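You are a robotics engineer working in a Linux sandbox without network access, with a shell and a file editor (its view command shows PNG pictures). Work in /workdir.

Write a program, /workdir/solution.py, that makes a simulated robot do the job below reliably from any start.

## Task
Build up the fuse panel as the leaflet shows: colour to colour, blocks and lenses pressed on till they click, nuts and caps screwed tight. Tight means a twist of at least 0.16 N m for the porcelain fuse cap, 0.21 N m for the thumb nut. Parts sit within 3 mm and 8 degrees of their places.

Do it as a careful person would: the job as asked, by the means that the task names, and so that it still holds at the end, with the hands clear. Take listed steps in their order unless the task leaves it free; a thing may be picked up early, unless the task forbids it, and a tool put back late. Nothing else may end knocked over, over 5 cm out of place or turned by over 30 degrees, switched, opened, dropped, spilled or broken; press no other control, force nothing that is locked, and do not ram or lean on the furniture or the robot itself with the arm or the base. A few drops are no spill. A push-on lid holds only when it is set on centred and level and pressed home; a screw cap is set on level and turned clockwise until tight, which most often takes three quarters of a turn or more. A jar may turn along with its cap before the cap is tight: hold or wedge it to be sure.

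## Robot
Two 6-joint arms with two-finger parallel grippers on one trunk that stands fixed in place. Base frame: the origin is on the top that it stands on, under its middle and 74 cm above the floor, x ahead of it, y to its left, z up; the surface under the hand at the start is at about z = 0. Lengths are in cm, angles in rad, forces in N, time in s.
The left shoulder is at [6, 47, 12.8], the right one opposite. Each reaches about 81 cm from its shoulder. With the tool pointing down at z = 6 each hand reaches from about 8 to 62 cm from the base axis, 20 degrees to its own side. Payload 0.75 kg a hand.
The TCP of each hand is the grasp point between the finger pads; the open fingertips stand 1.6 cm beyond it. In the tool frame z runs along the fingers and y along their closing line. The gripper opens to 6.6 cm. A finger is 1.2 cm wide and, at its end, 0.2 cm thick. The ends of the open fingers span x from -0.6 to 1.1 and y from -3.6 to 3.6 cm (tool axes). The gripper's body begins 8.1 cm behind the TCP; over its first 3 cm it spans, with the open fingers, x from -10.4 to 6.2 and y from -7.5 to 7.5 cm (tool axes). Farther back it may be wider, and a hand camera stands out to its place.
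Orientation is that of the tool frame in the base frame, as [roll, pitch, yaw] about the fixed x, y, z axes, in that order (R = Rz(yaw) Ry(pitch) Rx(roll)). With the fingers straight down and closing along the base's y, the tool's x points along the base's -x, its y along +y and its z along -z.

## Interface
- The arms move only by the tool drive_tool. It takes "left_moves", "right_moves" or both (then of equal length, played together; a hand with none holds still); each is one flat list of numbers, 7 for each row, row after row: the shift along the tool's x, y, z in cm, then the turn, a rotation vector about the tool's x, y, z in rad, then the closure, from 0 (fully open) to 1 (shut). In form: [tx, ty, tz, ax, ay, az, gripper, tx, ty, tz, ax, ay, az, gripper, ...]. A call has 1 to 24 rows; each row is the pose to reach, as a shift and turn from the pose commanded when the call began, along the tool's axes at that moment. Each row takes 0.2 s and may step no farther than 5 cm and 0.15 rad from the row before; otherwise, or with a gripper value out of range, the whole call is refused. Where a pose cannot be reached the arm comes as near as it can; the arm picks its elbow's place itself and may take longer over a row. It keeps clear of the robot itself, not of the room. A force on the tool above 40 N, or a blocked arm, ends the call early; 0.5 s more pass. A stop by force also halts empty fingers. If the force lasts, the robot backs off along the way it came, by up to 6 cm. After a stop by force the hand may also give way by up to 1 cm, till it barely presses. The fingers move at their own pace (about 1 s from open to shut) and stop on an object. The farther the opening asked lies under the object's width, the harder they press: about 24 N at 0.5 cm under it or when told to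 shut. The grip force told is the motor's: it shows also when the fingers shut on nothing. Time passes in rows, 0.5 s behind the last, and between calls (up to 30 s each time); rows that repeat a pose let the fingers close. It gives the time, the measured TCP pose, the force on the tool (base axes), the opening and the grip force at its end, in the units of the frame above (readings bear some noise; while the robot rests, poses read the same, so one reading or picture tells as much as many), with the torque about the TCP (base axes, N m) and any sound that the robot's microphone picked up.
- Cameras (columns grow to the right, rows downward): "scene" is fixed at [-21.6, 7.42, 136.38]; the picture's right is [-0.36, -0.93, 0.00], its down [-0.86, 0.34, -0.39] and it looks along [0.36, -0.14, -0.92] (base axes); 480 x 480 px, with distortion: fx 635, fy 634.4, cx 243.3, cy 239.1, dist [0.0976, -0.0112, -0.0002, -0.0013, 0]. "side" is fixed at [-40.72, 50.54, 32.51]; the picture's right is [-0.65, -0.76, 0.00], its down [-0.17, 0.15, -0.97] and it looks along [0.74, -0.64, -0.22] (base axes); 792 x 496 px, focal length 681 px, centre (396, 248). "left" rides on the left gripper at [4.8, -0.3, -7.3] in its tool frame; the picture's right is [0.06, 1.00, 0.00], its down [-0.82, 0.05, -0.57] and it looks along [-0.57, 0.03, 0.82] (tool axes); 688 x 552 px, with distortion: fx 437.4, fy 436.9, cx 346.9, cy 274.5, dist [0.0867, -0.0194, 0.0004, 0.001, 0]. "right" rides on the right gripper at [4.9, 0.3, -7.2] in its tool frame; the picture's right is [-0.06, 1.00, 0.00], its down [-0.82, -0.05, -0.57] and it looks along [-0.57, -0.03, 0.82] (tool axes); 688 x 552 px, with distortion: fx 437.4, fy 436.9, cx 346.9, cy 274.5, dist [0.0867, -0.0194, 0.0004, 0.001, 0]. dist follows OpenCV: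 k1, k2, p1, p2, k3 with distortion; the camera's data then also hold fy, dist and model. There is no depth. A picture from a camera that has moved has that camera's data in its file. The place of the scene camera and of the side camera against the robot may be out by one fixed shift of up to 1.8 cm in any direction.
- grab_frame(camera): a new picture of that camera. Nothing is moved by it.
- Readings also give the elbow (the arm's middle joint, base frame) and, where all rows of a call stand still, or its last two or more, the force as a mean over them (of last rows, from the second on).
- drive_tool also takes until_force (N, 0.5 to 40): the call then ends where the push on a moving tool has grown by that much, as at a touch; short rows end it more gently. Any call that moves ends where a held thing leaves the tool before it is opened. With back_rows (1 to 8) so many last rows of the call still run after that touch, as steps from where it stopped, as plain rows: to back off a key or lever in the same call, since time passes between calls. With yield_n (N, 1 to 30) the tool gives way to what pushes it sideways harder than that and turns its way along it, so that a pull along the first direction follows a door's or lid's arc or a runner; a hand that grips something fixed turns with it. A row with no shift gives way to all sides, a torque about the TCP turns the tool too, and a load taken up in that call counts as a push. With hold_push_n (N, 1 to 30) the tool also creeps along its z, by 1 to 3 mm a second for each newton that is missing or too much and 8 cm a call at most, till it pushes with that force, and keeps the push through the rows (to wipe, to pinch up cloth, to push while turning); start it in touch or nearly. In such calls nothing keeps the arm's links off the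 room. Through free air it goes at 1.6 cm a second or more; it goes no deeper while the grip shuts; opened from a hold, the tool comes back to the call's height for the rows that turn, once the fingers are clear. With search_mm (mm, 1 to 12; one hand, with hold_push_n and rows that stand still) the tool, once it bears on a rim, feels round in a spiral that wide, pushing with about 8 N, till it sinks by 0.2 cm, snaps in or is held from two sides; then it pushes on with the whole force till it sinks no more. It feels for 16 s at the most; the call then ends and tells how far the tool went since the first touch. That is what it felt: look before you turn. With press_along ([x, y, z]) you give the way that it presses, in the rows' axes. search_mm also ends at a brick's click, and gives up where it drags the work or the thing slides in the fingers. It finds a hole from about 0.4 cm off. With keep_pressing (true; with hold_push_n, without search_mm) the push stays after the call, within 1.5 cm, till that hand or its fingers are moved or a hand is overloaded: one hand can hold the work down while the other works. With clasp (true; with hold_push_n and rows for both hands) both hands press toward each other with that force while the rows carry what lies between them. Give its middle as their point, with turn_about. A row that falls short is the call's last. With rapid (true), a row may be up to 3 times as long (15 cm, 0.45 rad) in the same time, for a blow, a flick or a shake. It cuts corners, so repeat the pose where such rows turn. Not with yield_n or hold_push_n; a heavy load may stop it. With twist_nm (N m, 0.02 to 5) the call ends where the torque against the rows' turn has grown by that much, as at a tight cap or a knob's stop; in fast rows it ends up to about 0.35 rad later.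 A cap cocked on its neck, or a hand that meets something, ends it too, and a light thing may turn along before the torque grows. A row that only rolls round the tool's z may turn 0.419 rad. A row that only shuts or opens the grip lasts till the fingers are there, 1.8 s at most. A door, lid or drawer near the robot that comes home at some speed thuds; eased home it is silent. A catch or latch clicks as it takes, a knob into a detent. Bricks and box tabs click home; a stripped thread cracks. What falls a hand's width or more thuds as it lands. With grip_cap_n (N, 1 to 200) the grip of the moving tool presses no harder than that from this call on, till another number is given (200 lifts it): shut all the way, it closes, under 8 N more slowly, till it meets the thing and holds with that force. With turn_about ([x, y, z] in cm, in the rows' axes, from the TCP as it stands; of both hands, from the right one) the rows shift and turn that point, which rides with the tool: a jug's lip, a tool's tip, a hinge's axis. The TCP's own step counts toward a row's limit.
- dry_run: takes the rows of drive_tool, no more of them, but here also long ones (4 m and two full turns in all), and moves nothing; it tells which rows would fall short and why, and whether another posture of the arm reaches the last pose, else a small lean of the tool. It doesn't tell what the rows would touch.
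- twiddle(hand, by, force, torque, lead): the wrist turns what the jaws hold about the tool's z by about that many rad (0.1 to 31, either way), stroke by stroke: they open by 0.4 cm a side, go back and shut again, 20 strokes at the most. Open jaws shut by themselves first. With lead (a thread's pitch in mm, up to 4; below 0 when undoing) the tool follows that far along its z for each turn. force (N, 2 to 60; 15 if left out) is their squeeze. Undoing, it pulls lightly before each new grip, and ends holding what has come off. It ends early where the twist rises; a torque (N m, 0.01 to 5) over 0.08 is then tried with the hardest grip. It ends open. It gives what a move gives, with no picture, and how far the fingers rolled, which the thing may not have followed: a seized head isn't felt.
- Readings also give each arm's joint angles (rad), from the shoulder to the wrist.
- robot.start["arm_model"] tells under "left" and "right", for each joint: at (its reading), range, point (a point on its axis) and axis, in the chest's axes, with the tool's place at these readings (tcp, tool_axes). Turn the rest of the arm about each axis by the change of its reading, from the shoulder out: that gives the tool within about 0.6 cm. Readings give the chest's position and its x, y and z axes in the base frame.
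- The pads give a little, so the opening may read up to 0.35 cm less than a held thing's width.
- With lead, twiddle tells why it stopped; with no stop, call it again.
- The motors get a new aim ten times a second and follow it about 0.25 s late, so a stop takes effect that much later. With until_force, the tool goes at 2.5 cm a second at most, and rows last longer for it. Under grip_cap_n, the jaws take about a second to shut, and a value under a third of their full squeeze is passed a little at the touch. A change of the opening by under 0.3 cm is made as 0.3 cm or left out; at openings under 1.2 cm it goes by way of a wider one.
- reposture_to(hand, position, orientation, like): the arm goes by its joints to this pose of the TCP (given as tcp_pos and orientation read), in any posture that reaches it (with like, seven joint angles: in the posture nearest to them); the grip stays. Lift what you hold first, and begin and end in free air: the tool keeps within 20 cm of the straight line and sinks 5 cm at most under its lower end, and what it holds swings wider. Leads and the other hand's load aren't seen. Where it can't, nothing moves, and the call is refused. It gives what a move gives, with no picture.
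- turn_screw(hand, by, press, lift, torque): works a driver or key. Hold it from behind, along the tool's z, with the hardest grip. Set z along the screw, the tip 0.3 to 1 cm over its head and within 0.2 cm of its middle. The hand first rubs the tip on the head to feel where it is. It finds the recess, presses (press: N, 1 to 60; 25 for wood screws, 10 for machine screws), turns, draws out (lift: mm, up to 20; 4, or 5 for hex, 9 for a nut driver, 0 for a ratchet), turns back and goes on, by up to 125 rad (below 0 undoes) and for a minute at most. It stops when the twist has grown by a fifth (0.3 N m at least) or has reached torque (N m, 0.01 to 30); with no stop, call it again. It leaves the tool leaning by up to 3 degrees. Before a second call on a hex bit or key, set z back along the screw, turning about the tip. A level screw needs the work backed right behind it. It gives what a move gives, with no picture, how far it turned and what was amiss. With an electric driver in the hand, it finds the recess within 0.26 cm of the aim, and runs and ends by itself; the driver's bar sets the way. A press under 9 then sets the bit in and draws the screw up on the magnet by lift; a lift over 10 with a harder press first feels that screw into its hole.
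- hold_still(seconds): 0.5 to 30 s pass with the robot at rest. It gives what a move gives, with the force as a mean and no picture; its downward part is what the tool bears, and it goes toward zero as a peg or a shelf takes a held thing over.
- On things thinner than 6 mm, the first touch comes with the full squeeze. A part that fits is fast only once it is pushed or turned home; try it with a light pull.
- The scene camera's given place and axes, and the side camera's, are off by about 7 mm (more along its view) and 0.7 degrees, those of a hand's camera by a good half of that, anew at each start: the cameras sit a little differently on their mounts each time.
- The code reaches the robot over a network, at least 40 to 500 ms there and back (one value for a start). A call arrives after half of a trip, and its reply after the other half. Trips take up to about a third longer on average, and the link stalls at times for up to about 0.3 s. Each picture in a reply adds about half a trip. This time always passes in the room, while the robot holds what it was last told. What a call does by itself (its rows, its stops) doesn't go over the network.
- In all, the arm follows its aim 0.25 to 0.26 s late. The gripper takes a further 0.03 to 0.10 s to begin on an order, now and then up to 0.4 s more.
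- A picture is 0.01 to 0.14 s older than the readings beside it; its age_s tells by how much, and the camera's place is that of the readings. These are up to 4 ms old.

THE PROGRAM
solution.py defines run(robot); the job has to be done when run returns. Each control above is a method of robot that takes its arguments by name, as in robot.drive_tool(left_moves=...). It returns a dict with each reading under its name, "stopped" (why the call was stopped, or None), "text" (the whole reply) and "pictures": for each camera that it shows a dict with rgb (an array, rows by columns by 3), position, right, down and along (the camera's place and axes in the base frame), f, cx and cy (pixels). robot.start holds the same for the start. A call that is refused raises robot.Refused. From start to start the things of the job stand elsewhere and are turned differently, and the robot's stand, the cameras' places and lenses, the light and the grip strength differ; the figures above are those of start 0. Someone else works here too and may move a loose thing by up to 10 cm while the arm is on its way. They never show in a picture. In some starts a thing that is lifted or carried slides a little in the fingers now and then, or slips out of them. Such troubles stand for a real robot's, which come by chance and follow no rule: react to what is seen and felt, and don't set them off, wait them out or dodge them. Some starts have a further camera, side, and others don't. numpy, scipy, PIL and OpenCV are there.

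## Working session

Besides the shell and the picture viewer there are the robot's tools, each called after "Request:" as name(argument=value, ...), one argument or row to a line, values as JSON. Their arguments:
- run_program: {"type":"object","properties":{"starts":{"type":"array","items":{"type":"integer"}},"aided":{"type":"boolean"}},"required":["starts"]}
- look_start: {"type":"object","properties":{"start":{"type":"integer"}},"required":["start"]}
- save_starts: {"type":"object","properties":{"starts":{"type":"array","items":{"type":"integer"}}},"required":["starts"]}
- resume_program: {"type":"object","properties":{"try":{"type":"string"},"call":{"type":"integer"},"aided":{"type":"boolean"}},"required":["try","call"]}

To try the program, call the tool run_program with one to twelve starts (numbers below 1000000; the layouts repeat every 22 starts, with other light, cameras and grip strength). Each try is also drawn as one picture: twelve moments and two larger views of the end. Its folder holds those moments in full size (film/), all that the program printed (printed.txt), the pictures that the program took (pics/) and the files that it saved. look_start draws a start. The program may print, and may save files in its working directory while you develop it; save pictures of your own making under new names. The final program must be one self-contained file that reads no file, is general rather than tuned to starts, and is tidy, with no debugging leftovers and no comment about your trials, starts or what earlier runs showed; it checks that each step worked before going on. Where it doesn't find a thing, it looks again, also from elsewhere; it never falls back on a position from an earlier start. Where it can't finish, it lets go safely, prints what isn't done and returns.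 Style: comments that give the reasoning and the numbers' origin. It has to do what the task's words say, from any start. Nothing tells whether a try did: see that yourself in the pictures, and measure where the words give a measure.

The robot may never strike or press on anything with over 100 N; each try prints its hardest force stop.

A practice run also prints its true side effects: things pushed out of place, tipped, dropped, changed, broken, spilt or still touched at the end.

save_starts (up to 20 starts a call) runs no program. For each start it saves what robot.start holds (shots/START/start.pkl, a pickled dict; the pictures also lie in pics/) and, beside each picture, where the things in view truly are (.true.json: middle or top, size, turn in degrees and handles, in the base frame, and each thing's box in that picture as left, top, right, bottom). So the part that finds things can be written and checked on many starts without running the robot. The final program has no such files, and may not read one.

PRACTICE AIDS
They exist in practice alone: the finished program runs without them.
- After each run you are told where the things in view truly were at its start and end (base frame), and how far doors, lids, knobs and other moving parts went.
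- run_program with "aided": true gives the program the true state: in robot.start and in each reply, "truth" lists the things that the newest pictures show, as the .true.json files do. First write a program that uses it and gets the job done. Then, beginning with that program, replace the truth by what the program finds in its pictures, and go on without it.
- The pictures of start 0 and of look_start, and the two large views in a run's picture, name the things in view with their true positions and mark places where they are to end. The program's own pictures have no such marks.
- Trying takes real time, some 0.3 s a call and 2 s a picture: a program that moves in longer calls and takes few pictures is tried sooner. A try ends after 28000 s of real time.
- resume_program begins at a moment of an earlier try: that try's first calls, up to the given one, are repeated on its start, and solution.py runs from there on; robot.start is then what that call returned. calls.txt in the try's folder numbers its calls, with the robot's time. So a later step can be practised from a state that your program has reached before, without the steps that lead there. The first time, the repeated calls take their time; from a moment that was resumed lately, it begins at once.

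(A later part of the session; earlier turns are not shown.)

```bash
cd /workdir/src; cat s9z_run* s8_handling*
```

```text
    def stand_down(self):
        """Put back what is still held, and take both hands clear of the work."""
        with suppress(Trouble):
            self.empty_hands()
        self.load = None
        for arm in self.arms.values():
            with suppress(Trouble):
                self.park(arm)


def run(robot):
    builder, to_do = Builder(robot), list(JOBS)
    try:
        builder.survey()
        while to_do:
            builder.build(to_do[0])
            del to_do[0]
        print('The panel is built up.')
    except Trouble as trouble:
        print(f'Stopped, as {trouble}.')
        print('Not done: ' + ', '.join(f'{job.colour} {job.kind}' for job in to_do) + '.')
    builder.stand_down()


# ---------------------------------------------------------------- handling

# Where each arm looks to see its share of the table.
SURVEY = {'right': [(46, -48), (26, -52), (26, -34), (47, -30), (46, -12), (27, -16), (10, -31),
                    (9, -14), (16, 1), (33, 3)],
          'left': [(52, 24), (52, 6), (36, -6), (36, 10), (36, 26), (20, 24), (20, 8), (18, -8),
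                   (6, 14), (6, 28)]}
# The pads fix a held part's y and its turns about x and z; the rest may slide.
IN_HAND = (.15, .03, .15, .012, .04, .015)
SURE = .68      # true parts score more from close by, other things less

# What a hand holds: the part as it stood, the grip, and the part in the tool's frame.
Load = namedtuple('Load', 'part grip held')


def in_air(model, foot=-99.):
    """A part's shapes as they show from close by, with nothing hidden above the height foot."""
    brass = all(shape.colour.endswith(('brass', 'black')) for shape in model)
    return [shape._replace(foot=foot, colour='polished' if brass else shape.colour)
            for shape in model]


def in_hand(view, held, behind='table'):
    """The held part with its pose in the tool's frame fitted to the view."""
    model, drawing = in_air(held.model), dict(camera=view.arm.mount, behind=behind)
    stayed = fit(view, model, held.pose, IN_HAND, (20, 10, 4), spacing=4, **drawing)
    # It slides downward, if at all: that is along the fingers unless the hand is tilted.
    aside = .15 if view.tool[2, 2] < -.98 else .8
    start = scan(view, model, held.pose, np.array([aside, 0, 1.3, 0, .3, 0]), **drawing)
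    slid = fit(view, model, held.pose, (aside, .03, .8, .012, .3, .015), (10, 6, 4), start=start,
               spacing=4, **drawing)
    found = slid if slid.quality > stayed.quality + .08 else stayed
    return replace(held, pose=found.pose, score=found.quality)


def screened(view, held):
    """The pixels that the fingers and the held part hide; the cover's holes can be seen through."""
    labels = paint(view, held.model, inv(view.arm.mount) @ held.pose)[0]
    solid = [not (s.layer == 1 and s.colour in ('any', 'table')) for s in held.model] + [False]
    return view.hidden | (cv2.dilate(np.uint8(solid)[labels], np.ones((11, 11), np.uint8)) > 0)


class Handler:
    """Finds things on the table, and picks them up and sets them down."""

    def __init__(self, robot):
        self.robot = robot
        self.arms = {hand: Arm(robot, hand) for hand in ('right', 'left')}
        self.scene = Scene()
        self.random = np.random.default_rng(0)
        self.load = None

    def park(self, arm):
        side = np.sign(arm.shoulder[1])
        rest = pose(attitude(-.3 * side), (30, 42 * side, 26))
        if norm(arm.tool[:3, 3] - rest[:3, 3]) > 6:
            arm.follow(Terrain(self.scene).route(arm, rest))

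    def travel(self, arm, goal):
        """Take the arm to a pose, with the other one out of its way."""
        for other in self.arms.values():
            if other is not arm:
                self.park(other)
        terrain = Terrain(self.scene)
        if self.load is None:
            arm.follow(terrain.route(arm, goal))
        else:
            arm.follow(terrain.route(arm, goal, self.load.held.points[::4]), speed=.65)
        if norm(difference(arm.tool, goal) * [1, 1, 1, 15, 15, 15]) > 2:
            raise Trouble(f'the {arm.hand} hand did not get where it was sent')

    def look_at(self, arm, aim, distance, turn=0., tilt=0., lean=0.):
        """A view of a point, or None if there is no roomy pose for it."""
        aim = np.r_[aim, 0.][:3]
        T = Terrain(self.scene).viewpoint(arm, aim, distance, bearing(arm, aim) + turn, tilt, lean)
        if T is None:
            return None
        self.travel(arm, T)
        return arm.look()

    def sweep(self, arm, turn):
        views = [self.look_at(arm, aim, 34, turn * (-1) ** i)
                 for i, aim in enumerate(SURVEY[arm.hand])]
        return [view for view in views if view is not None]

    def sight_panel(self, arm, panel):
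        """Look at the panel from a dozen postures, which tell the joints' errors apart."""
        model, views = bare_panel(), []
        nearest, spread = (19, .42) if arm.hand == 'right' else (24, .3)
        for k in range(24):
            aim = panel[:3, 3] + [*self.random.uniform(-3, 3, 2), 2]
            view = self.look_at(arm, aim, nearest + self.random.uniform(0, 9),
                                (k % 12 - 5.5) * spread, *self.random.uniform(-.4, .4, 2))
            if view is None:
                continue
            views.append(view)
            found = find_plate(view, model, 2.5, ROUGHLY) or fit(
                view, model, panel, ROUGHLY,
                start=scan(view, model, panel, np.array([3.5, 3.5, 0, 0, 0, .12])))
            if found.quality > .62 and found.count > 100:
                arm.note_panel(view, found)
            if k >= 11 and len(arm.sightings) >= 10:
                break
        if len(arm.sightings) < 4:
            raise Trouble(f'the {arm.hand} camera does not see the panel well')
        return views

    def survey(self):
        """Calibrate both arms on the panel, and find all that stands on the table."""
        views, panel = [], None
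        for arm in self.arms.values():
            own = []
            for turn in (.5, -.9):
                own += self.sweep(arm, turn)
                arm.gain = white_balance(own)
                for view in own:
                    view.refresh()
                if panel is None:
                    fits = filter(None, (find_plate(view, bare_panel(), 2.5, ROUGHLY) for view in own))
                    best = max(fits, key=lambda found: found.quality * found.count, default=None)
                    panel = best and level(best.pose)
                if panel is not None:
                    break
            else:
                raise Trouble('the panel is nowhere to be seen')
            own += self.sight_panel(arm, panel)
            arm.fingers = arm.find_fingers(own)
            panel = calibrate([a for a in self.arms.values() if a.fingers], panel)
            views += own
        self.scene.panel = panel
        for view in views:
            view.refresh()
            self.scene.look_for_cover(view)
        for view in views * 2:      # the second round drops what later views disprove
            self.scene.look_for_parts(view)
        for view in views:
            self.scene.chart(view)

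    def candidates(self, kind, colour, least_score=SURE):
        return [part for part in self.scene.loose
                if (part.kind, part.colour) == (kind, colour) and part.score > least_score]

    def search(self, kind, colour, places):
        """Look at places on the table until one more part of this sort is known."""
        known = len(self.candidates(kind, colour))
        for place in places:
            arms = sorted(self.arms.values(), key=lambda arm: norm(arm.shoulder[:2] - place[:2]))
            views = (self.look_at(arm, place[:2], 26, self.random.uniform(-1, 1)) for arm in arms)
            view = next(filter(None, views), None)
            if view is not None:
                if kind == 'cover':
                    self.scene.look_for_cover(view)
                self.scene.observe(view)
            if len(self.candidates(kind, colour)) > known:
                return

    def search_round(self, part, place):
        """Look for a part that has gone from a place: it may have rolled, or have been moved."""
        self.search(part.kind, part.colour, [place[:2]] + list(lathe([(10, 0)], *place[:2], sides=5)))

    def choose(self, kind, colour):
        """The part of this sort that is easiest to get at, and the next move for it."""
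        for searched in (False, True):
            plans = [(part, Planner(self.scene, self.arms, part).plan(part))
                     for part in self.candidates(kind, colour)]
            plans = [plan for plan in plans if plan[1] is not None]
            if plans:
                return min(plans, key=lambda plan: plan[1].cost)
            if not searched:
                doubtful = [part.waist for part in self.candidates(kind, colour, 0.)]
                self.search(kind, colour, doubtful + list(np.array(sum(SURVEY.values(), []))))
        raise Trouble(f'no {colour} {kind} is to be had')

    def inspect(self, arm, part):
        """Read the part afresh from close by; None if it is not there."""
        view = arm.look()
        if part.kind == 'cover':
            found = fit(view, part.model, level(part.pose), ON_TABLE)
            readings = [replace(part, pose=found.pose, score=found.quality, distance=15.)]
        else:
            readings = [measure(view, part, (24, 10, 4))]
            if readings[0].score < .85:
                readings += [identify(view, part.colour, middle)
                             for middle in patches(view, part.colour)
                             if norm(view.ground(middle, part.waist[2]) - part.waist) < 3]
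        best = max(filter(None, readings), key=lambda reading: reading.trust)
        if best.score > .6:
            self.scene.add(best, overruling=True)
        self.scene.loose = [other for other in self.scene.loose if other is not part]
        self.scene.observe(view)
        alike = set(self.scene.overlapping(best)) & set(self.candidates(part.kind, part.colour))
        return next(iter(alike), None)

    def refit(self, view, behind='table'):
        """Measure where the load now sits in the fingers."""
        self.load = self.load._replace(held=in_hand(view, self.load.held, behind))
        return self.load.held

    def look_ahead(self, part, move, checked):
        """Look at one thing that a move relies on and that is not yet checked; False if there is none.

        Things may have been moved to where a tilted hand's body comes low, or
        to where the part is to be set down.
        """
        arm, wishes = move.grip.arm, []
        if part.kind == 'block' and part.screws < 1.5:
            across = np.arctan2(*part.pose[1::-1, 2]) - bearing(arm, part.waist)
            wishes.append((part.waist, 22, wrap(2 * across) / 2, .3))
        tools = [move.grip.tool] * int(move.grip.tool[2, 2] > -.97)
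        tools += [move.target.pose @ inv(move.grip.held)] if move.target else []
        for tool in tools:
            points = np.concatenate(arm_points(arm, arm.solve(tool), move.grip.opening))
            low = points[points[:, 2] < 6.5] * [1, 1, 0]
            wishes.append(((low.min(0) + low.max(0)) / 2, 30))
        for aim, distance, *attitudes in wishes:
            if all(norm(aim - other) > 5 or distance != far for other, far in checked):
                checked.append((aim, distance))
                view = self.look_at(arm, aim, distance, *attitudes)
                if view is not None:
                    self.scene.observe(view)
                return True
        return False

    def approach(self, arm, tool):
        """Bring the open fingers round a part, stopping at anything in their way."""
        for goal, speed in ((tool @ shift(z=-1.2), .5), (tool, .25)):
            if not arm.slide(goal, speed, until_force=14) and norm((arm.tool - tool)[:3, 3]) > .6:
                raise Trouble(f'something is in the way of the {arm.hand} hand')
        arm.settle(tool, TIP * Z, .12, 2)
        if norm(apply(arm.tool, TIP * Z) - apply(tool, TIP * Z)) > .6:
            raise Trouble(f'the robot itself is in the way of the {arm.hand} hand')

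    def pick(self, part, grip):
        """Pick the part up; False if things are not as planned."""
        arm = grip.arm
        arm.opening = grip.opening
        self.scene.failed_grips.append(grip.tool)       # until it has worked
        self.travel(arm, grip.tool @ shift(z=-grip.back))
        known = len(self.candidates(part.kind, part.colour))
        seen = self.inspect(arm, part)
        if len(self.candidates(part.kind, part.colour)) < known:
            self.search_round(part, part.waist)
            return False
        change = seen and motion_between(part, seen)
        if change is None or norm(seen.waist - part.waist) > 1.2:
            return False
        tool = change @ grip.tool
        if Terrain(self.scene, without=seen).blocked(arm, tool, grip.opening):
            return False
        self.approach(arm, tool)
        if not self.grasp(replace(seen, pose=change @ part.pose), grip._replace(tool=tool)):
            self.inspect(arm, seen)
            return False
        self.scene.loose.remove(seen)
        self.scene.failed_grips.pop()
        arm.slide(shift(z=3.5) @ tool)
        self.refit(arm.look())
        return True

    def grasp(self, part, grip, tolerance=.4):
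        """Shut the fingers on the part; if the width is not its own, let go and draw back."""
        arm = grip.arm
        arm.set_opening(0)
        if abs(arm.width + .1 - grip.span) > tolerance:     # the pads give by about 0.1 cm
            arm.set_opening(grip.opening)
            arm.slide(grip.tool @ shift(z=-grip.back))
            return False
        held = replace(part, pose=grip.held.copy())
        held.pose[[0, 2], 3] = (inv(arm.tool) @ part.pose)[[0, 2], 3]
        self.load = Load(part, grip, held)
        return True

    def put_down(self, target):
        grip = self.load.grip
        arm, planned = grip.arm, target.pose @ inv(grip.held)
        self.scene.failed_grips.append(planned)         # until it has worked
        self.travel(arm, shift(z=3) @ planned)
        self.scene.failed_grips.pop()
        held = self.refit(arm.look())
        tool = target.pose @ inv(held.pose)
        if arm.solve(tool) is None:
            tool = planned
        if arm.slide(shift(z=.8) @ tool, until_force=14):
            arm.slide(shift(z=-.15) @ tool, .2, until_force=7)
        waist = apply(arm.tool, held.waist)
        standing = target.resting(target.pose[:3, :3], *waist[:2])
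        arm.set_opening(grip.opening)
        self.load = None
        self.scene.loose.append(standing)
        arm.slide(planned @ shift(z=-grip.back), .4)
        if self.inspect(arm, standing) is None:
            self.search_round(standing, waist)

    def fetch(self, kind, colour):
        """Get a part of this sort into the right hand, held as it is built in."""
        checked = []
        for _ in range(8):
            part, move = self.choose(kind, colour)
            while self.look_ahead(part, move, checked):
                part, move = self.choose(kind, colour)
            if self.pick(part, move.grip):
                if move.target is None:
                    return
                self.put_down(move.target)
        raise Trouble(f'the {colour} {kind} could not be picked up')

    def empty_hands(self):
        """After a mishap, put back what is still held, or look for it; whether it stays lost."""
        if self.load is None:
            return False
        part, grip, _ = self.load
        arm = grip.arm
        arm.drive([np.eye(4)])
        if arm.width > grip.span - .6:
            self.put_down(part)
            return False
        self.load = None
        known = len(self.candidates(part.kind, part.colour))
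        self.search_round(part, arm.tool[:3, 3])
        return len(self.candidates(part.kind, part.colour)) <= known


def motion_between(part, seen):
    """The shift and turn on the table from one reading of a part to another, if they are alike."""
    turn = 0.
    if angle_between(part.pose[:3, 2], seen.pose[:3, 2]) > .3:
        return None
    if part.kind in ('block', 'cover') or abs(part.pose[2, 2]) < .9:
        axis = 2 if abs(part.pose[2, 2]) < .9 else 0
        turn = np.arctan2(*seen.pose[1::-1, axis]) - np.arctan2(*part.pose[1::-1, axis])
        turn = wrap(2 * turn) / 2
    return pose(rot_z(turn), seen.waist) @ shift(*-part.waist) if abs(turn) < .3 else None
```

```bash
cd /workdir/src; cat s4_arm* s7_motion*
```

```text
# -------------------------------------------------------------------- arms

# Friction holds each joint until the command leads it by about this much (rad).
DEAD_BAND = np.array([.005, .007, .0075, .002, .002, .0055])
FULL_WIDTH = 6.6
SHOULDERS = {'left': np.array([6., 47., 12.8]), 'right': np.array([6., -47., 12.8])}


def read_pose(reply, hand):
    roll, pitch, yaw = reply[hand + '_orientation']
    return pose(rot_z(yaw) @ rot_y(pitch) @ rot_x(roll), reply[hand + '_tcp_pos'])


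class Arm:
    """One arm, addressed by true poses: it allows for the readings' errors and for friction."""

    def __init__(self, robot, hand):
        self.robot, self.hand = robot, hand
        self.shoulder = SHOULDERS[hand]
        self.signs = np.array([-1, 1, 1, -1, 1, -1]) if hand == 'left' else np.ones(6)
        self.take(robot.start)
        self.given_mount = inv(self.read) @ camera_pose(robot.start['pictures'][hand])
        self.mount = self.given_mount
        self.offset, self.flex = np.zeros(6), np.zeros(6)
        self.gain = np.ones(3, np.float32)
        self.fingers, self.sightings, self.calibrated = None, [], False
        self.play = np.zeros(6)         # how far the command leads each joint
        self.opening = FULL_WIDTH       # the opening last asked for
        self.heard = ''                 # the sounds since this was last emptied

    def take(self, reply):
        self.reply = reply
        self.read = read_pose(reply, self.hand)
        self.joints = np.delete(reply[self.hand + '_joint angles'], 2) * self.signs
        self.width = reply[self.hand + '_width']

    def error(self, q):
        """By how much the true joint angles exceed the readings."""
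        return self.offset + self.flex * weight_torque(self.shoulder, q)

    def corrected(self, read, joints):
        return (read @ inv(forward(self.shoulder, joints))
                @ forward(self.shoulder, joints + self.error(joints)))

    @property
    def tool(self):
        return self.corrected(self.read, self.joints)

    @property
    def posture(self):
        q = inverse(self.shoulder, self.tool)
        return self.joints + self.error(self.joints) if q is None else q

    def leeway(self, q):
        """How far each joint is from the nearer end of its range."""
        return np.minimum(q - self.offset - JOINT_LOW, JOINT_HIGH - q + self.offset)

    def solve(self, T):
        """The true joint angles for a tool pose, or None if it is out of range."""
        q = inverse(self.shoulder, T)
        return q if q is not None and self.leeway(q).min() > 0 else None

    def look(self):
        picture = self.robot.grab_frame(camera=self.hand)['pictures'][self.hand]
        return View(self, picture)

    def drive(self, steps, **options):
        """One call through poses in the tool's frame; False if a stop that was asked for ends it."""
        rows = [[*step[:3, 3], *rotvec(step[:3, :3]), 1 - self.opening / FULL_WIDTH]
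                for step in steps]
        try:
            self.take(self.robot.drive_tool(**{self.hand + '_moves': np.ravel(rows).tolist()},
                                            **options))
        except self.robot.Refused as refusal:
            raise Trouble(f'a move of the {self.hand} arm was refused: {refusal}') from None
        self.heard += self.reply.get('heard') or ''
        stopped = self.reply['stopped']
        if stopped or 'hold_push_n' in options:
            self.play = np.zeros(6)
        if stopped and 'left the tool' in stopped:
            raise Slipped(f'a part slipped out of the {self.hand} hand')
        if stopped and not options.keys() & {'until_force', 'twist_nm', 'search_mm'}:
            raise Trouble(f'the {self.hand} arm was stopped: {stopped}')
        return not stopped

    def strides(self, path):
        """Each step of a joint path in rows: a row may go 5 cm and turn 0.15 rad."""
        poses = [forward(self.shoulder, q) for q in path]
        steps = np.array([difference(b, a) for a, b in zip(poses, poses[1:])])
        return np.maximum(norm(steps[:, :3], axis=1) / 4.8, norm(steps[:, 3:], axis=1) / .144)

    def follow(self, path, speed=.85, **options):
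        """Go through true joint angles at a share of the top speed, easing in and out."""
        here, play = self.posture, self.play
        path = np.array([here, *path])
        distance = np.r_[0, np.cumsum(self.strides(path) + 1e-6)]
        count = int(distance[-1] / speed + min(1.5, 4 * distance[-1])) + 1
        ramp = np.minimum(np.minimum(np.arange(count) + 1, np.arange(count, 0, -1) * .8), 2)
        marks = np.cumsum(ramp) / ramp.sum() * distance[-1]
        stations = np.array([np.interp(marks, distance, joint) for joint in path.T]).T
        commands = [here - self.error(here) + play]
        turning_point = here
        for q in stations:
            # The command leads each joint by its dead band, the way it has to go.
            moving = abs(q - turning_point) > .0006
            play = np.where(moving, DEAD_BAND * np.sign(q - turning_point), play)
            turning_point = np.where(moving, q, turning_point)
            command = q - self.error(q) + play
            pieces = int(self.strides([commands[-1], command])[0]) + 1
            commands += list(np.linspace(commands[-1], command, pieces + 1)[1:])
        # A joint that is left at the edge of its dead band creeps on, so the lead is taken back.
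        commands += [commands[-1], commands[-1] - .8 * play]
        poses = [forward(self.shoulder, q) for q in commands]
        while len(poses) > 1:
            # About 20 rows a call keep its whole turn under half a revolution.
            count = 20 if len(poses) > 23 else len(poses) - 1
            if not self.drive([inv(poses[0]) @ T for T in poses[1:count + 1]], **options):
                return False
            poses = poses[count:]
        # After a short move, what a joint fell short by still lies in its play.
        small = abs(path - here).max(0) < .03
        self.play = np.clip(.2 * play + small * (path[-1] - self.posture), -DEAD_BAND, DEAD_BAND)
        return True

    def line(self, start, end):
        """Joint angles along the straight line between two poses, or None if out of range."""
        step = difference(end, start)
        count = int(max(norm(step[:3]), 15 * norm(step[3:]))) + 1
        path = [self.solve(nudged(start, step * (i + 1) / count)) for i in range(count)]
        return None if any(q is None for q in path) else path

    def slide(self, T, speed=.5, **options):
        path = self.line(self.tool, T)
        if path is None:
            raise Trouble(f'the {self.hand} arm cannot reach that far')
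        return self.follow(path, speed, **options)

    def settle(self, T, point=np.zeros(3), tolerance=.03, tries=5):
        """Bring a point that rides on the tool to where the tool pose T puts it.

        The big joints stick and slip by a millimetre or so; the last of the
        sideways error is taken out with the wrist, which tilts the tool by 0.3
        degrees for each millimetre.
        """
        for _ in range(tries):
            tool = self.tool
            miss = np.r_[apply(T, point) - apply(tool, point), difference(T, tool)[3:]]
            if norm(miss[:3]) > .25 or norm(miss[3:]) > .03:
                self.slide(T)
            elif norm(miss[:2]) > tolerance or abs(miss[5]) > tolerance / 5:
                q = self.posture
                J = jacobian(self.shoulder, q, apply(tool, point))[[0, 1, 5], 3:]
                self.follow([q + np.r_[0, 0, 0, np.linalg.solve(J, miss[[0, 1, 5]])]])
            else:
                break

    def set_opening(self, opening, **options):
        self.opening = float(np.clip(opening, 0, FULL_WIDTH))
        self.drive([np.eye(4)], **options)

    def press(self, force, seconds=1., aside=np.zeros(3), **options):
        """Push straight down with a force, and shift the command sideways meanwhile."""
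        R = self.tool[:3, :3]
        return self.drive([shift(*aside @ R)] * round(seconds * 5), hold_push_n=force,
                          press_along=(-R[2]).tolist(), **options)

    @property
    def twist(self):
        """The torque (N m) that the wrist exerts, clockwise from above."""
        return -self.read[:3, 2] @ self.reply[self.hand + '_torque']

    def find_fingers(self, views):
        """Where the open fingers truly are, in the tool's frame that the given mount implies."""
        view = copy(views[0])
        view.rgb = np.mean([v.rgb for v in views], axis=0).astype(np.uint8)     # blurs all else
        model = finger_shapes(view.width)
        drawing = dict(camera=self.given_mount, behind='any', hidden=view.rim)
        fits = []
        for corner in product((-.6, 0, .6), repeat=3):      # edges within a finger can mislead a fit
            start = scan(view, model, shift(*corner), np.array([.6, .6, .6, 0, 0, 0]), **drawing)
            fits.append(fit(view, model, np.eye(4), [.5] * 3 + [.006] * 3, (16, 10, 6, 4, 3),
                            start=start, spacing=4, **drawing))
        return max(fits, key=lambda found: found.quality)

    def note_panel(self, view, found):
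        """Keep a sighting of the panel for the calibration."""
        # The arm's own scatter, 0.3 mm and 0.1 degrees at the hand, as it shows at the panel.
        lever = np.eye(6)
        lever[:3, 3:] = np.cross(np.eye(3), found.pose[:3, 3] - view.tool[:3, 3]).T
        scatter = lever @ np.diag(np.square([.03] * 3 + [.002] * 3)) @ lever.T
        self.sightings.append((view.read, view.joints, view.camera, found.pose,
                               whitening(found.information, scatter)))

    def misses(self, x, panel):
        """Adopt the calibration x; how far the fingers and the panel then are from their pictures.

        x holds the joints' offsets, their flex per N m and the mount's error,
        in units of their usual spread.
        """
        self.offset = x[:6] * [.02, .02, .02, .05, .05, .05]
        self.flex = [0, 0, .0008, -.0055, -.006, 0] + x[6:12] * [0, .0005, .001, .002, .002, 0]
        self.mount = nudged(self.given_mount, x[12:] * [.4, .4, .4, .01, .01, .01])
        weight = whitening(self.fingers.information, np.diag(np.square([.015] * 3 + [.002] * 3)))
        rows = [weight @ difference(self.given_mount @ inv(self.mount), self.fingers.pose)]
        for read, joints, assumed, seen, weight in self.sightings:
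            camera = self.corrected(read, joints) @ self.mount
            rows.append(weight @ difference(assumed @ inv(camera) @ panel, seen))
        return np.concatenate(rows)


def whitening(information, scatter):
    covariance = np.linalg.inv(information + 1e-3 * np.eye(6)) + scatter
    return np.linalg.cholesky(np.linalg.inv(covariance)).T


def calibrate(arms, guess):
    """Calibrate the arms so that all their sightings show one panel, flat on the table."""
    def panel(x):
        return nudged(guess, x[:6] * [3, 3, .02, .001, .001, .2])

    def misses(x):
        own = x[6:].reshape(-1, 18)
        return np.concatenate([x] + [arm.misses(y, panel(x)) for arm, y in zip(arms, own)])

    x = least_squares(misses, np.zeros(6 + 18 * len(arms)), loss='soft_l1', f_scale=2,
                      max_nfev=15).x
    misses(x)
    for arm in arms:
        arm.calibrated = True
    return panel(x)


# ------------------------------------------------------------------ motion
# The arm is a cloud of points that has to stay above a map of heights. So
# the way straight up from a free pose is always free.

PAD, TIP = .37, 1.6         # the middle of the fingertips' edge, in the tool's x and z


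def lattice(x, y, z, step):
    ticks = [np.linspace(low, high, int((high - low) / step) + 2) for low, high in (x, y, z)]
    return np.stack(np.meshgrid(*ticks), -1).reshape(-1, 3)


@lru_cache(maxsize=None)
def hand_points(opening):
    """Points of the fingers, and of the rest of the hand, in the tool's frame."""
    fingers = [[x, side * (opening / 2 + out * (.13 + .46 * back)), TIP - back]
               for back in (0, .6, 1.3, 2.1, 3, 4, 5) for side in (-1, 1) for out in (0, 1)
               for x in np.linspace(-.13 - .36 * back, .87 + .2 * back, 3)]
    half = opening / 2 + 4.3
    body = [lattice((-3, 2.6), (-half, half), (-8, -4.2), 2.4),     # the fingers' carriages
            lattice((-3.2, 3.2), (-7.7, 7.7), (-11, -8), 3.1),      # their rail
            lattice((3, 6.4), (-1.6, 1.6), (-10, -6.8), 3.5),       # the camera
            lattice((-10.4, -3), (-2.5, 2.5), (-14, -9.3), 2.6),    # a bracket opposite
            lattice((-3.5, 3.5), (-3.5, 3.5), (-23, -13), 3.6)]     # the wrist
    return np.array(fingers), np.concatenate(body)


def arm_points(arm, q, opening):
    """The same in the base frame, with the forearm's underside."""
    elbow, wrist, _, tool = links(arm.shoulder, q)
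    fingers, body = hand_points(round(opening, 1))
    forearm = np.linspace(wrist, elbow, 7)[:, None] + [[3, 0, -3], [-3, 0, -3], [0, 3, -3], [0, -3, -3]]
    return apply(tool, fingers), np.r_[apply(tool, body), forearm.reshape(-1, 3)]


def sunk(points, heights):
    """How far the points reach into the heights; below 0 if they are clear."""
    return (heights[cells(points)] - points[:, 2]).max()


def attitude(heading, tilt=0., lean=0.):
    """A tool's rotation. Tilt swings the fingers toward the heading and lowers the camera."""
    return rot_z(heading) @ rot_y(-tilt) @ rot_x(lean) @ DOWN


def outward(arm, point):
    """The level direction from the arm's shoulder to a point."""
    way = (point - arm.shoulder) * [1, 1, 0]
    return way / norm(way)


def bearing(arm, point):
    return np.arctan2(*outward(arm, point)[1::-1])


class Terrain:
    """The heights of all things, widened by several margins."""

    def __init__(self, scene, without=None):
        known, unknown = scene.known_heights(without), scene.unknown_heights()
        self.known = known
        self.close = cv2.dilate(known, round_kernel(.25))
        self.near = cv2.dilate(known, round_kernel(.75))
        self.unknown = cv2.dilate(unknown, round_kernel(.5))
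        self.wide = cv2.dilate(np.maximum(known, unknown), round_kernel(1.5))
        free = (np.maximum(known, unknown) == 0).astype(np.uint8)
        self.room = cv2.distanceTransform(free, cv2.DIST_L2, 5) * CELL

    def blocked(self, arm, T, opening):
        """Whether a pose is out of reach, or well inside a known thing."""
        q = arm.solve(T)
        return q is None or sunk(np.concatenate(arm_points(arm, q, opening)), self.known) > .3

    def cost(self, arm, T, opening):
        """How awkward a pose is: under 1 is good, infinite is out of reach or in a known thing."""
        q = arm.solve(T)
        if q is None or arm.leeway(q).min() < .05:      # some is kept for corrections
            return np.inf
        fingers, body = arm_points(arm, q, opening)
        if sunk(fingers, self.close) > -.1 or sunk(body, self.near) > -.6:
            return np.inf
        return ((np.maximum(1 - arm.leeway(q) / .4, 0) ** 2).sum() * 2.5
                + min(max(sunk(fingers, self.near), 0), 1.5)
                + min(max(sunk(body, self.wide) + 1.5, 0), 4) * .5
                + max(sunk(np.r_[fingers, body], self.unknown), 0) * 2)

    def free_roll(self, arm, T):
        """The widest range of the last joint through which the hand can turn at this pose."""
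        q = inverse(arm.shoulder, T)
        angles = np.linspace(JOINT_LOW[5] + .15, JOINT_HIGH[5] - .15, 58) + arm.offset[5]
        bodies = [arm_points(arm, np.r_[q[:5], angle], 5.)[1] for angle in angles]
        free = [max(sunk(body, self.near) + .6, sunk(body, self.unknown)) < 0 for body in bodies]
        runs = [[angle for angle, _ in run] for ok, run in groupby(zip(angles, free), lambda a: a[1])
                if ok]
        widest = max(runs, key=len, default=arm.posture[5] + np.array([-.5, .5]))
        return widest[0], widest[-1]

    def danger(self, arm, path, load):
        """How much of a joint path passes within 1.5 cm of something, or lower than a cap is tall.

        A part may have been moved to any place that was seen free.
        """
        total = 0.
        for q in path:
            points = np.concatenate([*arm_points(arm, q, arm.width),
                                     apply(forward(arm.shoulder, q), load)])
            total += np.clip(max(sunk(points, self.wide) + 1.5, 6.3 - points[:, 2].min()), 0, 4)
        return total

    def route(self, arm, goal, load=np.zeros((0, 3))):
        """A joint path up, across and down to the goal that keeps clear, or most nearly so."""
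        def ascent(q, height):
            path, T = [q], forward(arm.shoulder, q)
            # Where the arm cannot rise straight, it draws toward the middle of its reach.
            way = outward(arm, T[:3, 3]) * np.sign(35 - norm((T[:3, 3] - arm.shoulder)[:2]))
            while T[2, 3] < height - .01:
                rise = min(1.5, height - T[2, 3]) * Z
                steps = (shift(*rise + aside * way) @ T for aside in (0, .5, 1, 2))
                T = next((step for step in steps if arm.solve(step) is not None), None)
                if T is None:
                    break
                path.append(arm.solve(T))
            return path

        def between(a, b):
            return list(np.linspace(a, b, int(2 * arm.strides([a, (a + b) / 2, b]).sum()) + 2)[1:])

        if arm.solve(goal) is None:
            raise Trouble(f'the {arm.hand} arm cannot reach that far')
        options = []
        for detour, height in product(range(5), (0, 8, 10.5, 13, 16, 20, 25)):
            up, down = ascent(arm.posture, height), ascent(arm.solve(goal), height)
            stops = [up[-1], down[-1]]
            if detour:
                middle = forward(arm.shoulder, np.mean(stops, axis=0))
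                inward = -outward(arm, middle[:3, 3])
                aside = (8 * inward, 8 * X, 16 * inward, 15 * X)[detour - 1]
                stops.insert(1, arm.solve(shift(*aside) @ middle))
                if stops[1] is None:
                    continue
            across = [q for a, b in zip(stops, stops[1:]) for q in between(a, b)]
            danger = self.danger(arm, [up[-1]] + across, load)
            options.append((danger + .02 * len(options), up[1:] + across + down[-2::-1]))
            if danger == 0:
                break
        return min(options, key=lambda option: option[0])[1]

    def viewpoint(self, arm, aim, distance, heading, tilt=0., lean=0.):
        """A roomy tool pose, near the attitude wished for, from which the camera faces aim."""
        options = sorted(product(np.arange(-3, 3.1, .25), (0, .25, .5), (.42, .6, .8), (0, 5, 10)),
                         key=lambda o: abs(o[0]) + 3 * o[1] + 3 * o[2] + .15 * o[3])
        for turn, more_tilt, angle, farther in options:
            # The fingers hide what lies more than 0.8 rad from their direction.
            R = attitude(heading + turn, tilt + more_tilt, lean)
            sight = R @ [-np.sin(angle), 0, np.cos(angle)]
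            T = pose(R, aim - (distance + farther) * sight - R @ arm.mount[:3, 3])
            if (self.cost(arm, T, FULL_WIDTH) < 1.2 and norm((T[:3, 3] - arm.shoulder)[:2]) > 20
                    and sunk(np.concatenate(arm_points(arm, arm.solve(T), FULL_WIDTH)),
                             self.wide) < -2):
                return T
        return None


# ---------------------------------------------------------------- planning
# A part is built in by the right hand, from straight above. One that lies on
# its side, or beyond that hand's reach, is first set down again: picked with
# the hand tilted one way and set down with it tilted the other way, it makes
# a quarter turn.

# The fingertips' height above a part's underside while it is built in: low
# enough for a firm hold, high enough to clear the panel when the part is home.
BUILD_GRIPS = {'block': 1., 'ring': 1.15, 'cartridge': 3., 'nut': .4, 'lens': .6, 'cap': 3.6,
               'cover': .6}
HEADINGS = np.radians(np.arange(0, 360, 15))
QUARTER = np.pi / 2
REGRIP_COST = 4.

# tool: the pose that holds the part. held: the part's pose in the tool's frame.
# span: its width between the fingers. back: how far short the hand stops to look at it.
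Grip = namedtuple('Grip', 'arm tool held span opening back')
# target: the part as it is to be set down, or None if it can be built in.
Move = namedtuple('Move', 'cost grip target')


def grip_at(arm, part, tool):
    points = apply(inv(tool), part.points)
    span = KINDS['cover'].width if part.kind == 'cover' else np.ptp(points[:, 1])
    back = (part.points[:, 2].max() - apply(tool, TIP * Z)[2] + 1.5) / -tool[2, 2]
    return Grip(arm, tool, inv(tool) @ part.pose, span, min(span + 1.8, FULL_WIDTH),
                np.clip(back, 4, 6.5))


def closing_headings(part):
    """The tool's headings at which the fingers meet two opposite sides of the part."""
    level = [axis for axis in part.pose[:3, :3].T if abs(axis[2]) < .5]
    if part.kind != 'block':
        if abs(part.pose[2, 2]) > .9:
            return HEADINGS
        level = [part.pose[:3, 2], np.cross(Z, part.pose[:3, 2])]
    return [np.arctan2(axis[1], axis[0]) + flip for axis in level for flip in (0, np.pi)]


def turns_to_upright(R):
    return round(angle_between(R[:3, 2], Z) / QUARTER)


class Planner:
    def __init__(self, scene, arms, part):
        self.left, self.right = arms['left'], arms['right']
        self.terrain = Terrain(scene, without=part)
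        self.panel, self.failed_grips = scene.panel, scene.failed_grips

    def grip_cost(self, grip):
        cost = self.terrain.cost(grip.arm, grip.tool, grip.opening)
        for step in (shift(z=-grip.back), shift(z=-grip.back / 2)):
            if cost < np.inf:
                cost = max(cost, self.terrain.cost(grip.arm, grip.tool @ step, grip.opening))
        liftable = cost < np.inf and grip.arm.solve(shift(z=5) @ grip.tool) is not None
        failures = sum(norm(difference(grip.tool, tool) * [1, 1, 1, 6, 6, 6]) < 2.5
                       for tool in self.failed_grips)
        return cost + 2 * failures if liftable else np.inf

    def to_build(self, part):
        """The best grip for building the part in from where it is."""
        if not part.upright or norm((part.waist - self.right.shoulder)[:2]) > 60:
            return None
        point = apply(part.pose, [0, RIB_Y * (part.kind == 'cover'), BUILD_GRIPS[part.kind]])
        headings = HEADINGS
        if part.kind in ('block', 'cover'):
            headings = yaw_of(part.pose) + QUARTER * (part.kind == 'block') + np.array([0, np.pi])
        moves = []
        for heading in headings:
            R = attitude(heading)
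            grip = grip_at(self.right, part, pose(R, point - R @ [PAD, 0, TIP]))
            cost = self.grip_cost(grip) + .1 * abs(wrap(heading - bearing(self.right, point)))
            if part.kind == 'cover':
                on_panel = self.panel @ shift(z=SPACER_TOP + 4) @ inv(grip.held)
                cost += self.terrain.cost(self.right, on_panel, 1.)
            moves.append(Move(cost, grip, None))
        return cheapest(moves)

    def picks(self, part, turns_left):
        """Ways to pick the part for setting it down again: (cost, grip, turn), the best first."""
        best = {}
        for arm, heading, turn in product((self.left, self.right), closing_headings(part),
                                          (0, QUARTER, -QUARTER)):
            turned = rot(-turn * attitude(heading)[:, 1]) @ part.pose[:3, :3]
            if turns_to_upright(turned) > min(turns_left, turns_to_upright(part.pose) - bool(turn)):
                continue
            waists = [part.waist[2], part.resting(turned, 0, 0).waist[2]]
            tilts = np.radians(-np.sign(turn) * np.arange(35, 56, 5) if turn else np.arange(-48, 49, 12))
            for tilt in tilts:
                # The fingertips' lower corner stays 0.3 cm above the table at both ends.
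                both = np.array([tilt, tilt + turn])
                depth = np.clip(((waists - .5 * abs(np.sin(both)) - .3) / np.cos(both)).min(), .22, 1)
                R = attitude(heading, tilt)
                tool = pose(R, part.waist - R @ [PAD, 0, TIP - depth])
                if arm.solve(tool) is None:
                    continue
                grip = grip_at(arm, part, tool)
                cost = (self.grip_cost(grip) + (0 if turn else 1.5 * abs(tilt))
                        + 2 * max(grip.span - 4.8, 0))
                key = arm.hand, turn, tilt, round(grip.span)
                if cost < best.get(key, (np.inf,))[0]:
                    best[key] = cost, grip, turn
        return sorted(best.values(), key=lambda pick: pick[0])

    def spots(self, part, arm, last):
        """Free places that the arm reaches, as (cost, x, y), the best first."""
        x, y, room = GRID_X[::10, ::10], GRID_Y[::10, ::10], self.terrain.room[::10, ::10]
        own, right = (np.hypot(x - a.shoulder[0], y - a.shoulder[1]) for a in (arm, self.right))
        cost = (.25 * np.maximum(8 - room, 0) + .015 * np.hypot(x - part.waist[0], y - part.waist[1])
                + .1 * np.maximum(own - 52, 0) + .1 * np.maximum(26 - own, 0)
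                + (.12 if last else .03) * np.maximum(right - 50, 0))
        good = (room > KINDS[part.kind].height / 2 + 2) & (own < 67) & (own > 18) & (x > 2)
        if last:
            good &= right < 57
        return sorted(zip(cost[good], x[good], y[good]))[:45]

    def set_downs(self, part, grip, turn, last):
        """Ways to set the picked part down, as (cost, the part as it then stands)."""
        turned = part.resting(rot(-turn * grip.tool[:3, 1]) @ part.pose[:3, :3], 0, 0)
        for spot_cost, x, y in self.spots(part, grip.arm, last):
            options = []
            for heading in HEADINGS[::2]:
                target = pose(rot_z(heading), (x, y, 0)) @ turned.pose
                cost = self.grip_cost(grip._replace(tool=target @ inv(grip.held)))
                if cost < 8:
                    options.append((spot_cost + cost, replace(part, pose=target)))
            options.sort(key=lambda option: option[0])
            yield from options[:1 if turned.upright and part.kind != 'block' else None]

    def search(self, part, regrips):
        """The first move of a good plan with so many set-downs, with the whole plan's cost."""
        if regrips == 0:
            return self.to_build(part)
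        best = None
        for pick_cost, grip, turn in self.picks(part, regrips - 1)[:8]:
            if best is not None and best.cost < pick_cost + 2:
                break
            options = sorted(islice(self.set_downs(part, grip, turn, regrips == 1), 16),
                             key=lambda option: option[0])
            plans = ((cost, target, self.search(target, regrips - 1)) for cost, target in options)
            for cost, target, rest in islice((plan for plan in plans if plan[2]), 4 // regrips):
                best = cheapest([best, Move(pick_cost + cost + rest.cost, grip, target)])
        return best

    def plan(self, part):
        best = None
        for regrips in range(1 if part.kind == 'cover' else 4):
            if best is not None and best.cost < REGRIP_COST * regrips + 2:
                break
            move = self.search(part, regrips)
            best = cheapest([best, move and move._replace(cost=move.cost + REGRIP_COST * regrips)])
        return best


def cheapest(moves):
    return min((move for move in moves if move is not None and move.cost < np.inf),
               key=lambda move: move.cost, default=None)
```

```bash
cd /workdir/dev; cat build.py mk.sh exp5.py ed.py says.py n3.py n4.py; ls /workdir/runs | tail -30
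```

```text
import sys,glob,os
os.chdir('/workdir')
core=''.join(open(f).read() for f in sorted(glob.glob('src/s*.py')))
open('dev/sol.py','w').write(core)
if len(sys.argv)>1:
    extra=''.join('\n\n'+open('dev/'+f).read() for f in sys.argv[1:] if f!='final')
    open('solution.py','w').write(core+extra)
cd /workdir/dev && python3 build.py log.py state.py "$@" && cd .. && python3 -c "import solution" && echo built
import traceback,re,os,glob,functools
np.set_printoptions(precision=2,suppress=True,linewidth=200)
B=None
def say(*a): B.robot.note(kind='say',text=' '.join(str(x) for x in a))
def extra(r): return ' | '.join(l for l in r['text'].split('\n') if 'out of reach' in l or not re.match(r'(clock|left|right|chest|stops so far)',l)).replace('(right hand): the ','').replace('stopped in row','STOP').replace('force on the tool changed by as much as was asked','force').split('; the commanded')[0]
def state(a):
    s=''
    if B.load is not None and B.load.grip.arm is a:
        p=inv(B.scene.panel)@a.tool@B.load.held.pose;s='part %s tilt %.1f'%(p[:3,3],np.degrees(np.arccos(min(p[2,2],1))))
    elif B.scene.panel is not None:
        p=inv(B.scene.panel)@a.tool;s='tips %s tilt %.1f'%(apply(p,TIP*Z),np.degrees(np.arccos(min(-p[2,2],1))))
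    return '%s q6 %.3f F %s tw %.3f w %.2f/%.0f %s'%(s,a.joints[5],a.reply[a.hand+'_force'],a.twist,a.width,a.reply[a.hand+'_finger_force'],extra(a.reply))
def hook(cls,name,after=None,before=None):
    f=getattr(cls,name)
    @functools.wraps(f)
    def g(s,*a,**k):
        if before: before(s,*a,**k)
        r=f(s,*a,**k)
        if after: after(s,r,*a,**k)
        return r
    setattr(cls,name,g)
VERB=[False]
for nm in ('slide','settle','press','set_opening'):
    hook(Arm,nm,lambda s,r,*a,nm=nm,**k:VERB[0] and say('  ',nm,*[('%.2f'%x) for x in a if np.isscalar(x)],k or '',state(s)))
hook(Builder,'turn_hand',lambda s,r,start,roll,speed,**k:k.get('twist_nm') and say('   stroke',state(s.arm)[:150],truth(JOB[0].kind,np.array(JOB[0].place))[0]))
JOB=[None];TW=[]
hook(Builder,'screw',None,lambda s,job,again:(JOB.__setitem__(0,job),verb(False)))
hook(Builder,'regrip',lambda s,r,*a:say('   hold',state(s.arm)))
hook(Builder,'fasten',lambda s,r,job,again=False:say(' fasten',job.kind,again,'->',r))
hook(Builder,'take_again',None,lambda s,job,part:(say(' take_again',job.kind),verb(True)))
hook(Builder,'salvage',lambda s,r,job:verb(False),lambda s,job:(say(' salvage',job.kind),verb(True)))
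hook(Builder,'find_stray',lambda s,r,c:say(' stray',r and (str(r),apply(inv(s.scene.panel),r.waist),r.pose[:3,2],'%.2f'%r.score),'truth',truth(JOB[0].kind,np.zeros(2),16)))
hook(Handler,'empty_hands',lambda s,r:say(' empty_hands lost',r))
hook(Builder,'build',None,lambda s,job:JOB.__setitem__(0,job))
hook(Arm,'drive',lambda s,r,*a,**k:TW.append('%.2f'%s.twist+('!'+s.reply['heard'] if s.reply.get('heard') else '')))
hook(Builder,'tighten',lambda s,r,job,m:say('   tighten',r>m,'%.2f'%r,*TW,state(s.arm)),lambda s,job,m:TW.clear())
def verb(v): VERB[0]=v
hook(Builder,'install',lambda s,r,job:verb(False),lambda s,job:(dump(s,'install',job),verb(True)))
pd=lambda p:p and dict(p.__dict__)
hook(Handler,'inspect',lambda s,r,arm,part:say(' inspect',arm.hand,part,part.waist,'%.2f'%part.score,'->',r and (r.waist-part.waist,'%.2f up %.1f'%(r.score,r.pose[2,2]))),lambda s,arm,part:s.robot.note(kind='inspect',part=pd(part)))
hook(Handler,'choose',lambda s,r,k,c:say(' choose',r[0],'cost %.1f'%r[1].cost,r[1].grip.arm.hand,'tilt %.0f'%np.degrees(np.arccos(-r[1].grip.tool[2,2])),r[1].target and r[1].target.waist))
hook(Handler,'search',None,lambda s,k,c,p:say(' search',k,c,p[0]))
OLD={}
def refit0(s,view,behind='table'): OLD['h']=s.load.held;s.robot.note(kind='refit',held=pd(s.load.held),behind=behind,panel=s.scene.panel)
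hook(Handler,'refit',lambda s,r,*a:say(' refit',r.pose[:3,3],difference(r.pose,OLD['h'].pose)[[0,2,4]]*[10,10,57],'%.2f w %.2f'%(r.score,s.load.grip.arm.width)),refit0)
hook(Builder,'take_aim',lambda s,r:say(' aim',difference(s.scene.panel,OLD['p'])*[10,10,10,57,57,57],'%.2f %d'%(OLD['f'].quality,OLD['f'].count)),lambda s:OLD.update(p=level(s.scene.panel)))
_fit=fit
def fit(*a,**k): OLD['f']=_fit(*a,**k);return OLD['f']
def truth(kind,xy,far=3.2):
    T=B.arm.reply.get('truth') or [];tr=[t for t in T if t['name']=='fuse panel']
    if tr:
        TP=pose(rot_z(np.radians(tr[0]['yaw'])),[*tr[0]['centre'][:2],0])
        return [(apply(inv(TP),t['centre'])[:2]-xy,t['tilt'],t['foot_top_z']) for t in T if kind in t['name'] and norm(apply(inv(TP),t['centre'])[:2]-xy)<far],tr[0]['centre'][:2],tr[0]['yaw']
_sip=seen_in_place
def seen_in_place(view,panel,job):
    r=_sip(view,panel,job)
    B.robot.note(kind='seated',job=tuple(job),panel=panel,built=[pd(p) for p in B.scene.built]);B.arm.drive([np.eye(4)])
    say(' seated',job.kind,r.pose[:3,3]-[*job.place,SEATS[job.kind].home],'tilt %.1f q %.2f'%(np.degrees(np.arccos(min(r.pose[2,2],1))),r.score),sits_well(job,r),'truth',truth(job.kind,np.array(job.place)))
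    return r
def trouble(s):
    if sys.exc_info()[1] is None and OLD.get('t'): say('TROUBLE',OLD.pop('t'));verb(False)
import sys
_ti=Trouble.__init__
def ti(s,m): _ti(s,m);B and (say('TROUBLE',m,[f.name for f in traceback.extract_stack()[-7:-1] if f.name!='g']),print('trouble:',m[:60]),verb(False))
Trouble.__init__=ti
def dump(b,label,job=None):
    b.arm.drive([np.eye(4)])
    st=dump_state(b,label);st['job']=job and JOBS.index(job);st['label']=label
    st['load']=b.load and (pd(b.load.part),(b.load.grip.arm.hand,*b.load.grip[1:]),pd(b.load.held))
    os.makedirs('/workdir/states',exist_ok=True);r=b.arm.reply
    pickle.dump(st,open('/workdir/states/%.1f_%.2f_%.2f.pkl'%(r['clock'],*r['right_tcp_pos'][:2]),'wb'))
    say('@@',label,job and job[:2],'call',b.robot.n,'t',r['clock'])
def resume(robot):
    r=robot.start;key=np.array([r['clock'],*r['right_tcp_pos'][:2]])
    f=min(glob.glob('/workdir/states/*.pkl'),key=lambda f:norm(np.array(os.path.basename(f)[:-4].split('_'),float)-key));st=pickle.load(open(f,'rb'))
    r['pictures']={h:dict(right=X,down=Y,along=Z,position=Z) for h in('left','right')}
    b=Builder(robot);load_state(b,st);print('resumed',os.path.basename(f),key)
    for a in b.arms.values(): a.take(r)
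    if st['load']: p,g,h=st['load'];b.load=Load(Part(**p),Grip(b.arms[g[0]],*g[1:]),Part(**h))
    return b,st
def run(robot):
    global B
    robot=Logged(robot);first=0
    try:
        if robot.start['clock']>0:
            B,st=resume(robot);first=st['job'];B.robot.note(kind='state',label='resumed',state=st)
            if st['label']=='install':
                JOB[0]=JOBS[first]
                try: B.install(JOBS[first]);B.find_seated(JOBS[first]);first+=1
                except Trouble: pass
        else:
            B=Builder(robot);B.survey()
            say('survey',[(len(a.sightings),round(a.fingers.quality,2)) for a in B.arms.values()],B.scene.panel[:3,3],' '.join('%s %.2f,'%(p,p.score) for p in B.scene.loose))
        for job in JOBS[first:][:globals().get('COUNT',99)]:
            dump(B,'job',job)
            try: B.build(job)
            except Trouble as e:
                print('FAILED',job,e);say('FAILED',job)
                break
        globals().get('AFTER',lambda:0)()
        B.stand_down();print('clock',B.arm.reply['clock'],'calls',robot.n)
    except Exception: print(traceback.format_exc()[-900:])

hook(Arm,'drive',lambda s,r,*a,**k:'out of reach' in s.reply['text'] and say('  GUARD',s.hand,s.read[:3,3],s.joints,re.search(r'out of reach.*?(\(.*\))',s.reply['text'])[1]))
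hook(Handler,'pick',lambda s,r,part,grip:say(' picked',part,r))
def sub(path, old, new):
    path='/workdir/src/'+[f for f in __import__('os').listdir('/workdir/src') if f.startswith(path if path!='s9' else 's9_')][0]
    s=open(path).read()
    assert s.count(old)==1,(path,old[:60],s.count(old))
    open(path,'w').write(s.replace(old,new))
def between(path, a, b, new):
    path='/workdir/src/'+[f for f in __import__('os').listdir('/workdir/src') if f.startswith(path if path!='s9' else 's9_')][0]
    s=open(path).read();assert s.count(a)==1,(a,s.count(a));i=s.index(a);j=len(s) if b is None else s.index(b,i)
    open(path,'w').write(s[:i]+new+s[j:])
import sys,re;from log import load
for d in sys.argv[1:]:
    print('#####',d)
    for e in load('../runs/'+d):
        if e['name']=='note' and e['kw'].get('kind')=='say': print(e['n'],re.sub(r'right joints allow[^]]*\]( \| )?|np.float64','',e['kw']['text']))
from log import load
import re,sys,collections,numpy as np,glob
Z=collections.defaultdict(list);PR=collections.defaultdict(list)
for d in sys.argv[1:]:
    kind=None;cur=[]
    for e in load(d):
        if e['name']=='note' and e['kw'].get('kind')=='say':
            t=e['kw']['text']
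            m=re.match(r"@@ job \('(\w+)'",t)
            if m: kind=m[1]
            m=re.match(r"\s+press (\d+)\.00 1.20\s+part \[.*?([\d.]+) *\] tilt",t)
            if m: cur.append('%s:%s%s'%(m[1],m[2],'!' if 'snap' in t else ''))
            m=re.match(r" seated (\w+) \[(.*?)\] tilt ([\d.]+) q ([\d.]+) (\w+) truth (.*)",t)
            if m and float(m[4])>.45:
                z=float(m[2].split()[2]);tr=re.search(r"\]\), (\d+), \[([\d.]+), ",m[6])
                Z[kind].append((z,tr and float(tr[2])))
                if cur: PR[kind].append(d[-2:].strip('t')+'> '+' '.join(cur)+' seen %.2f true %s'%(z,tr and tr[2]))
                cur=[]
for k,v in Z.items():
    print(k,'seen z',np.percentile([a for a,b in v],[0,10,50,90,100]).round(2),collections.Counter(b for a,b in v))
for k in ('ring','cartridge','cover'):
    print(k);print('\n'.join(PR[k]) if k=='cartridge' else ' | '.join(p for p in PR[k] if p.count(':')>1 or k=='cover'))
from log import load
import re,sys,collections,numpy as np,glob
for d in sys.argv[2:]:
    kind=None;cur=[]
    for e in load(d):
        if e['name']=='note' and e['kw'].get('kind')=='say':
            t=e['kw']['text']
            m=re.match(r"@@ job \('(\w+)'",t)
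            if m:
                if cur: print(d[-2:].strip('t'),kind,' '.join(cur));cur=[]
                kind=m[1]
            if kind!=sys.argv[1]: continue
            m=re.match(r"\s+stroke (part|tips) \[(.*?)\] tilt.*?q6 (\S+) .*? tw (\S+) w ([\d.]+)",t)
            if m: cur.append('%s/%s%s'%(m[4][1:4] if m[4][0]=='0' else m[4][:5],m[5][1:],'S' if 'STOP' in t or 'torque' in t else ''))
            m=re.match(r"\s+tighten (\w+) (.*?) (part|tips)",t)
            if m: w=m[2].split();cur.append('[%s n%d max%s last%s]'%(m[1][0],len(w),max(w,key=lambda x:float(x.split('!')[0])),w[-1]))
            if 'TROUBLE' in t: cur.append('<'+t[8:40]+'>')
    if cur: print(d[-2:].strip('t'),kind,' '.join(cur))
011_start1
011_start12
011_start6
011_start9
012_start0
012_start1
012_start10
012_start11
012_start2
012_start3
012_start4
012_start5
012_start6
012_start7
012_start8
012_start9
013_start0
013_start4
014_start12
014_start13
014_start14
014_start15
014_start16
014_start17
014_start18
014_start19
014_start20
014_start21
014_start4
014_start9
```

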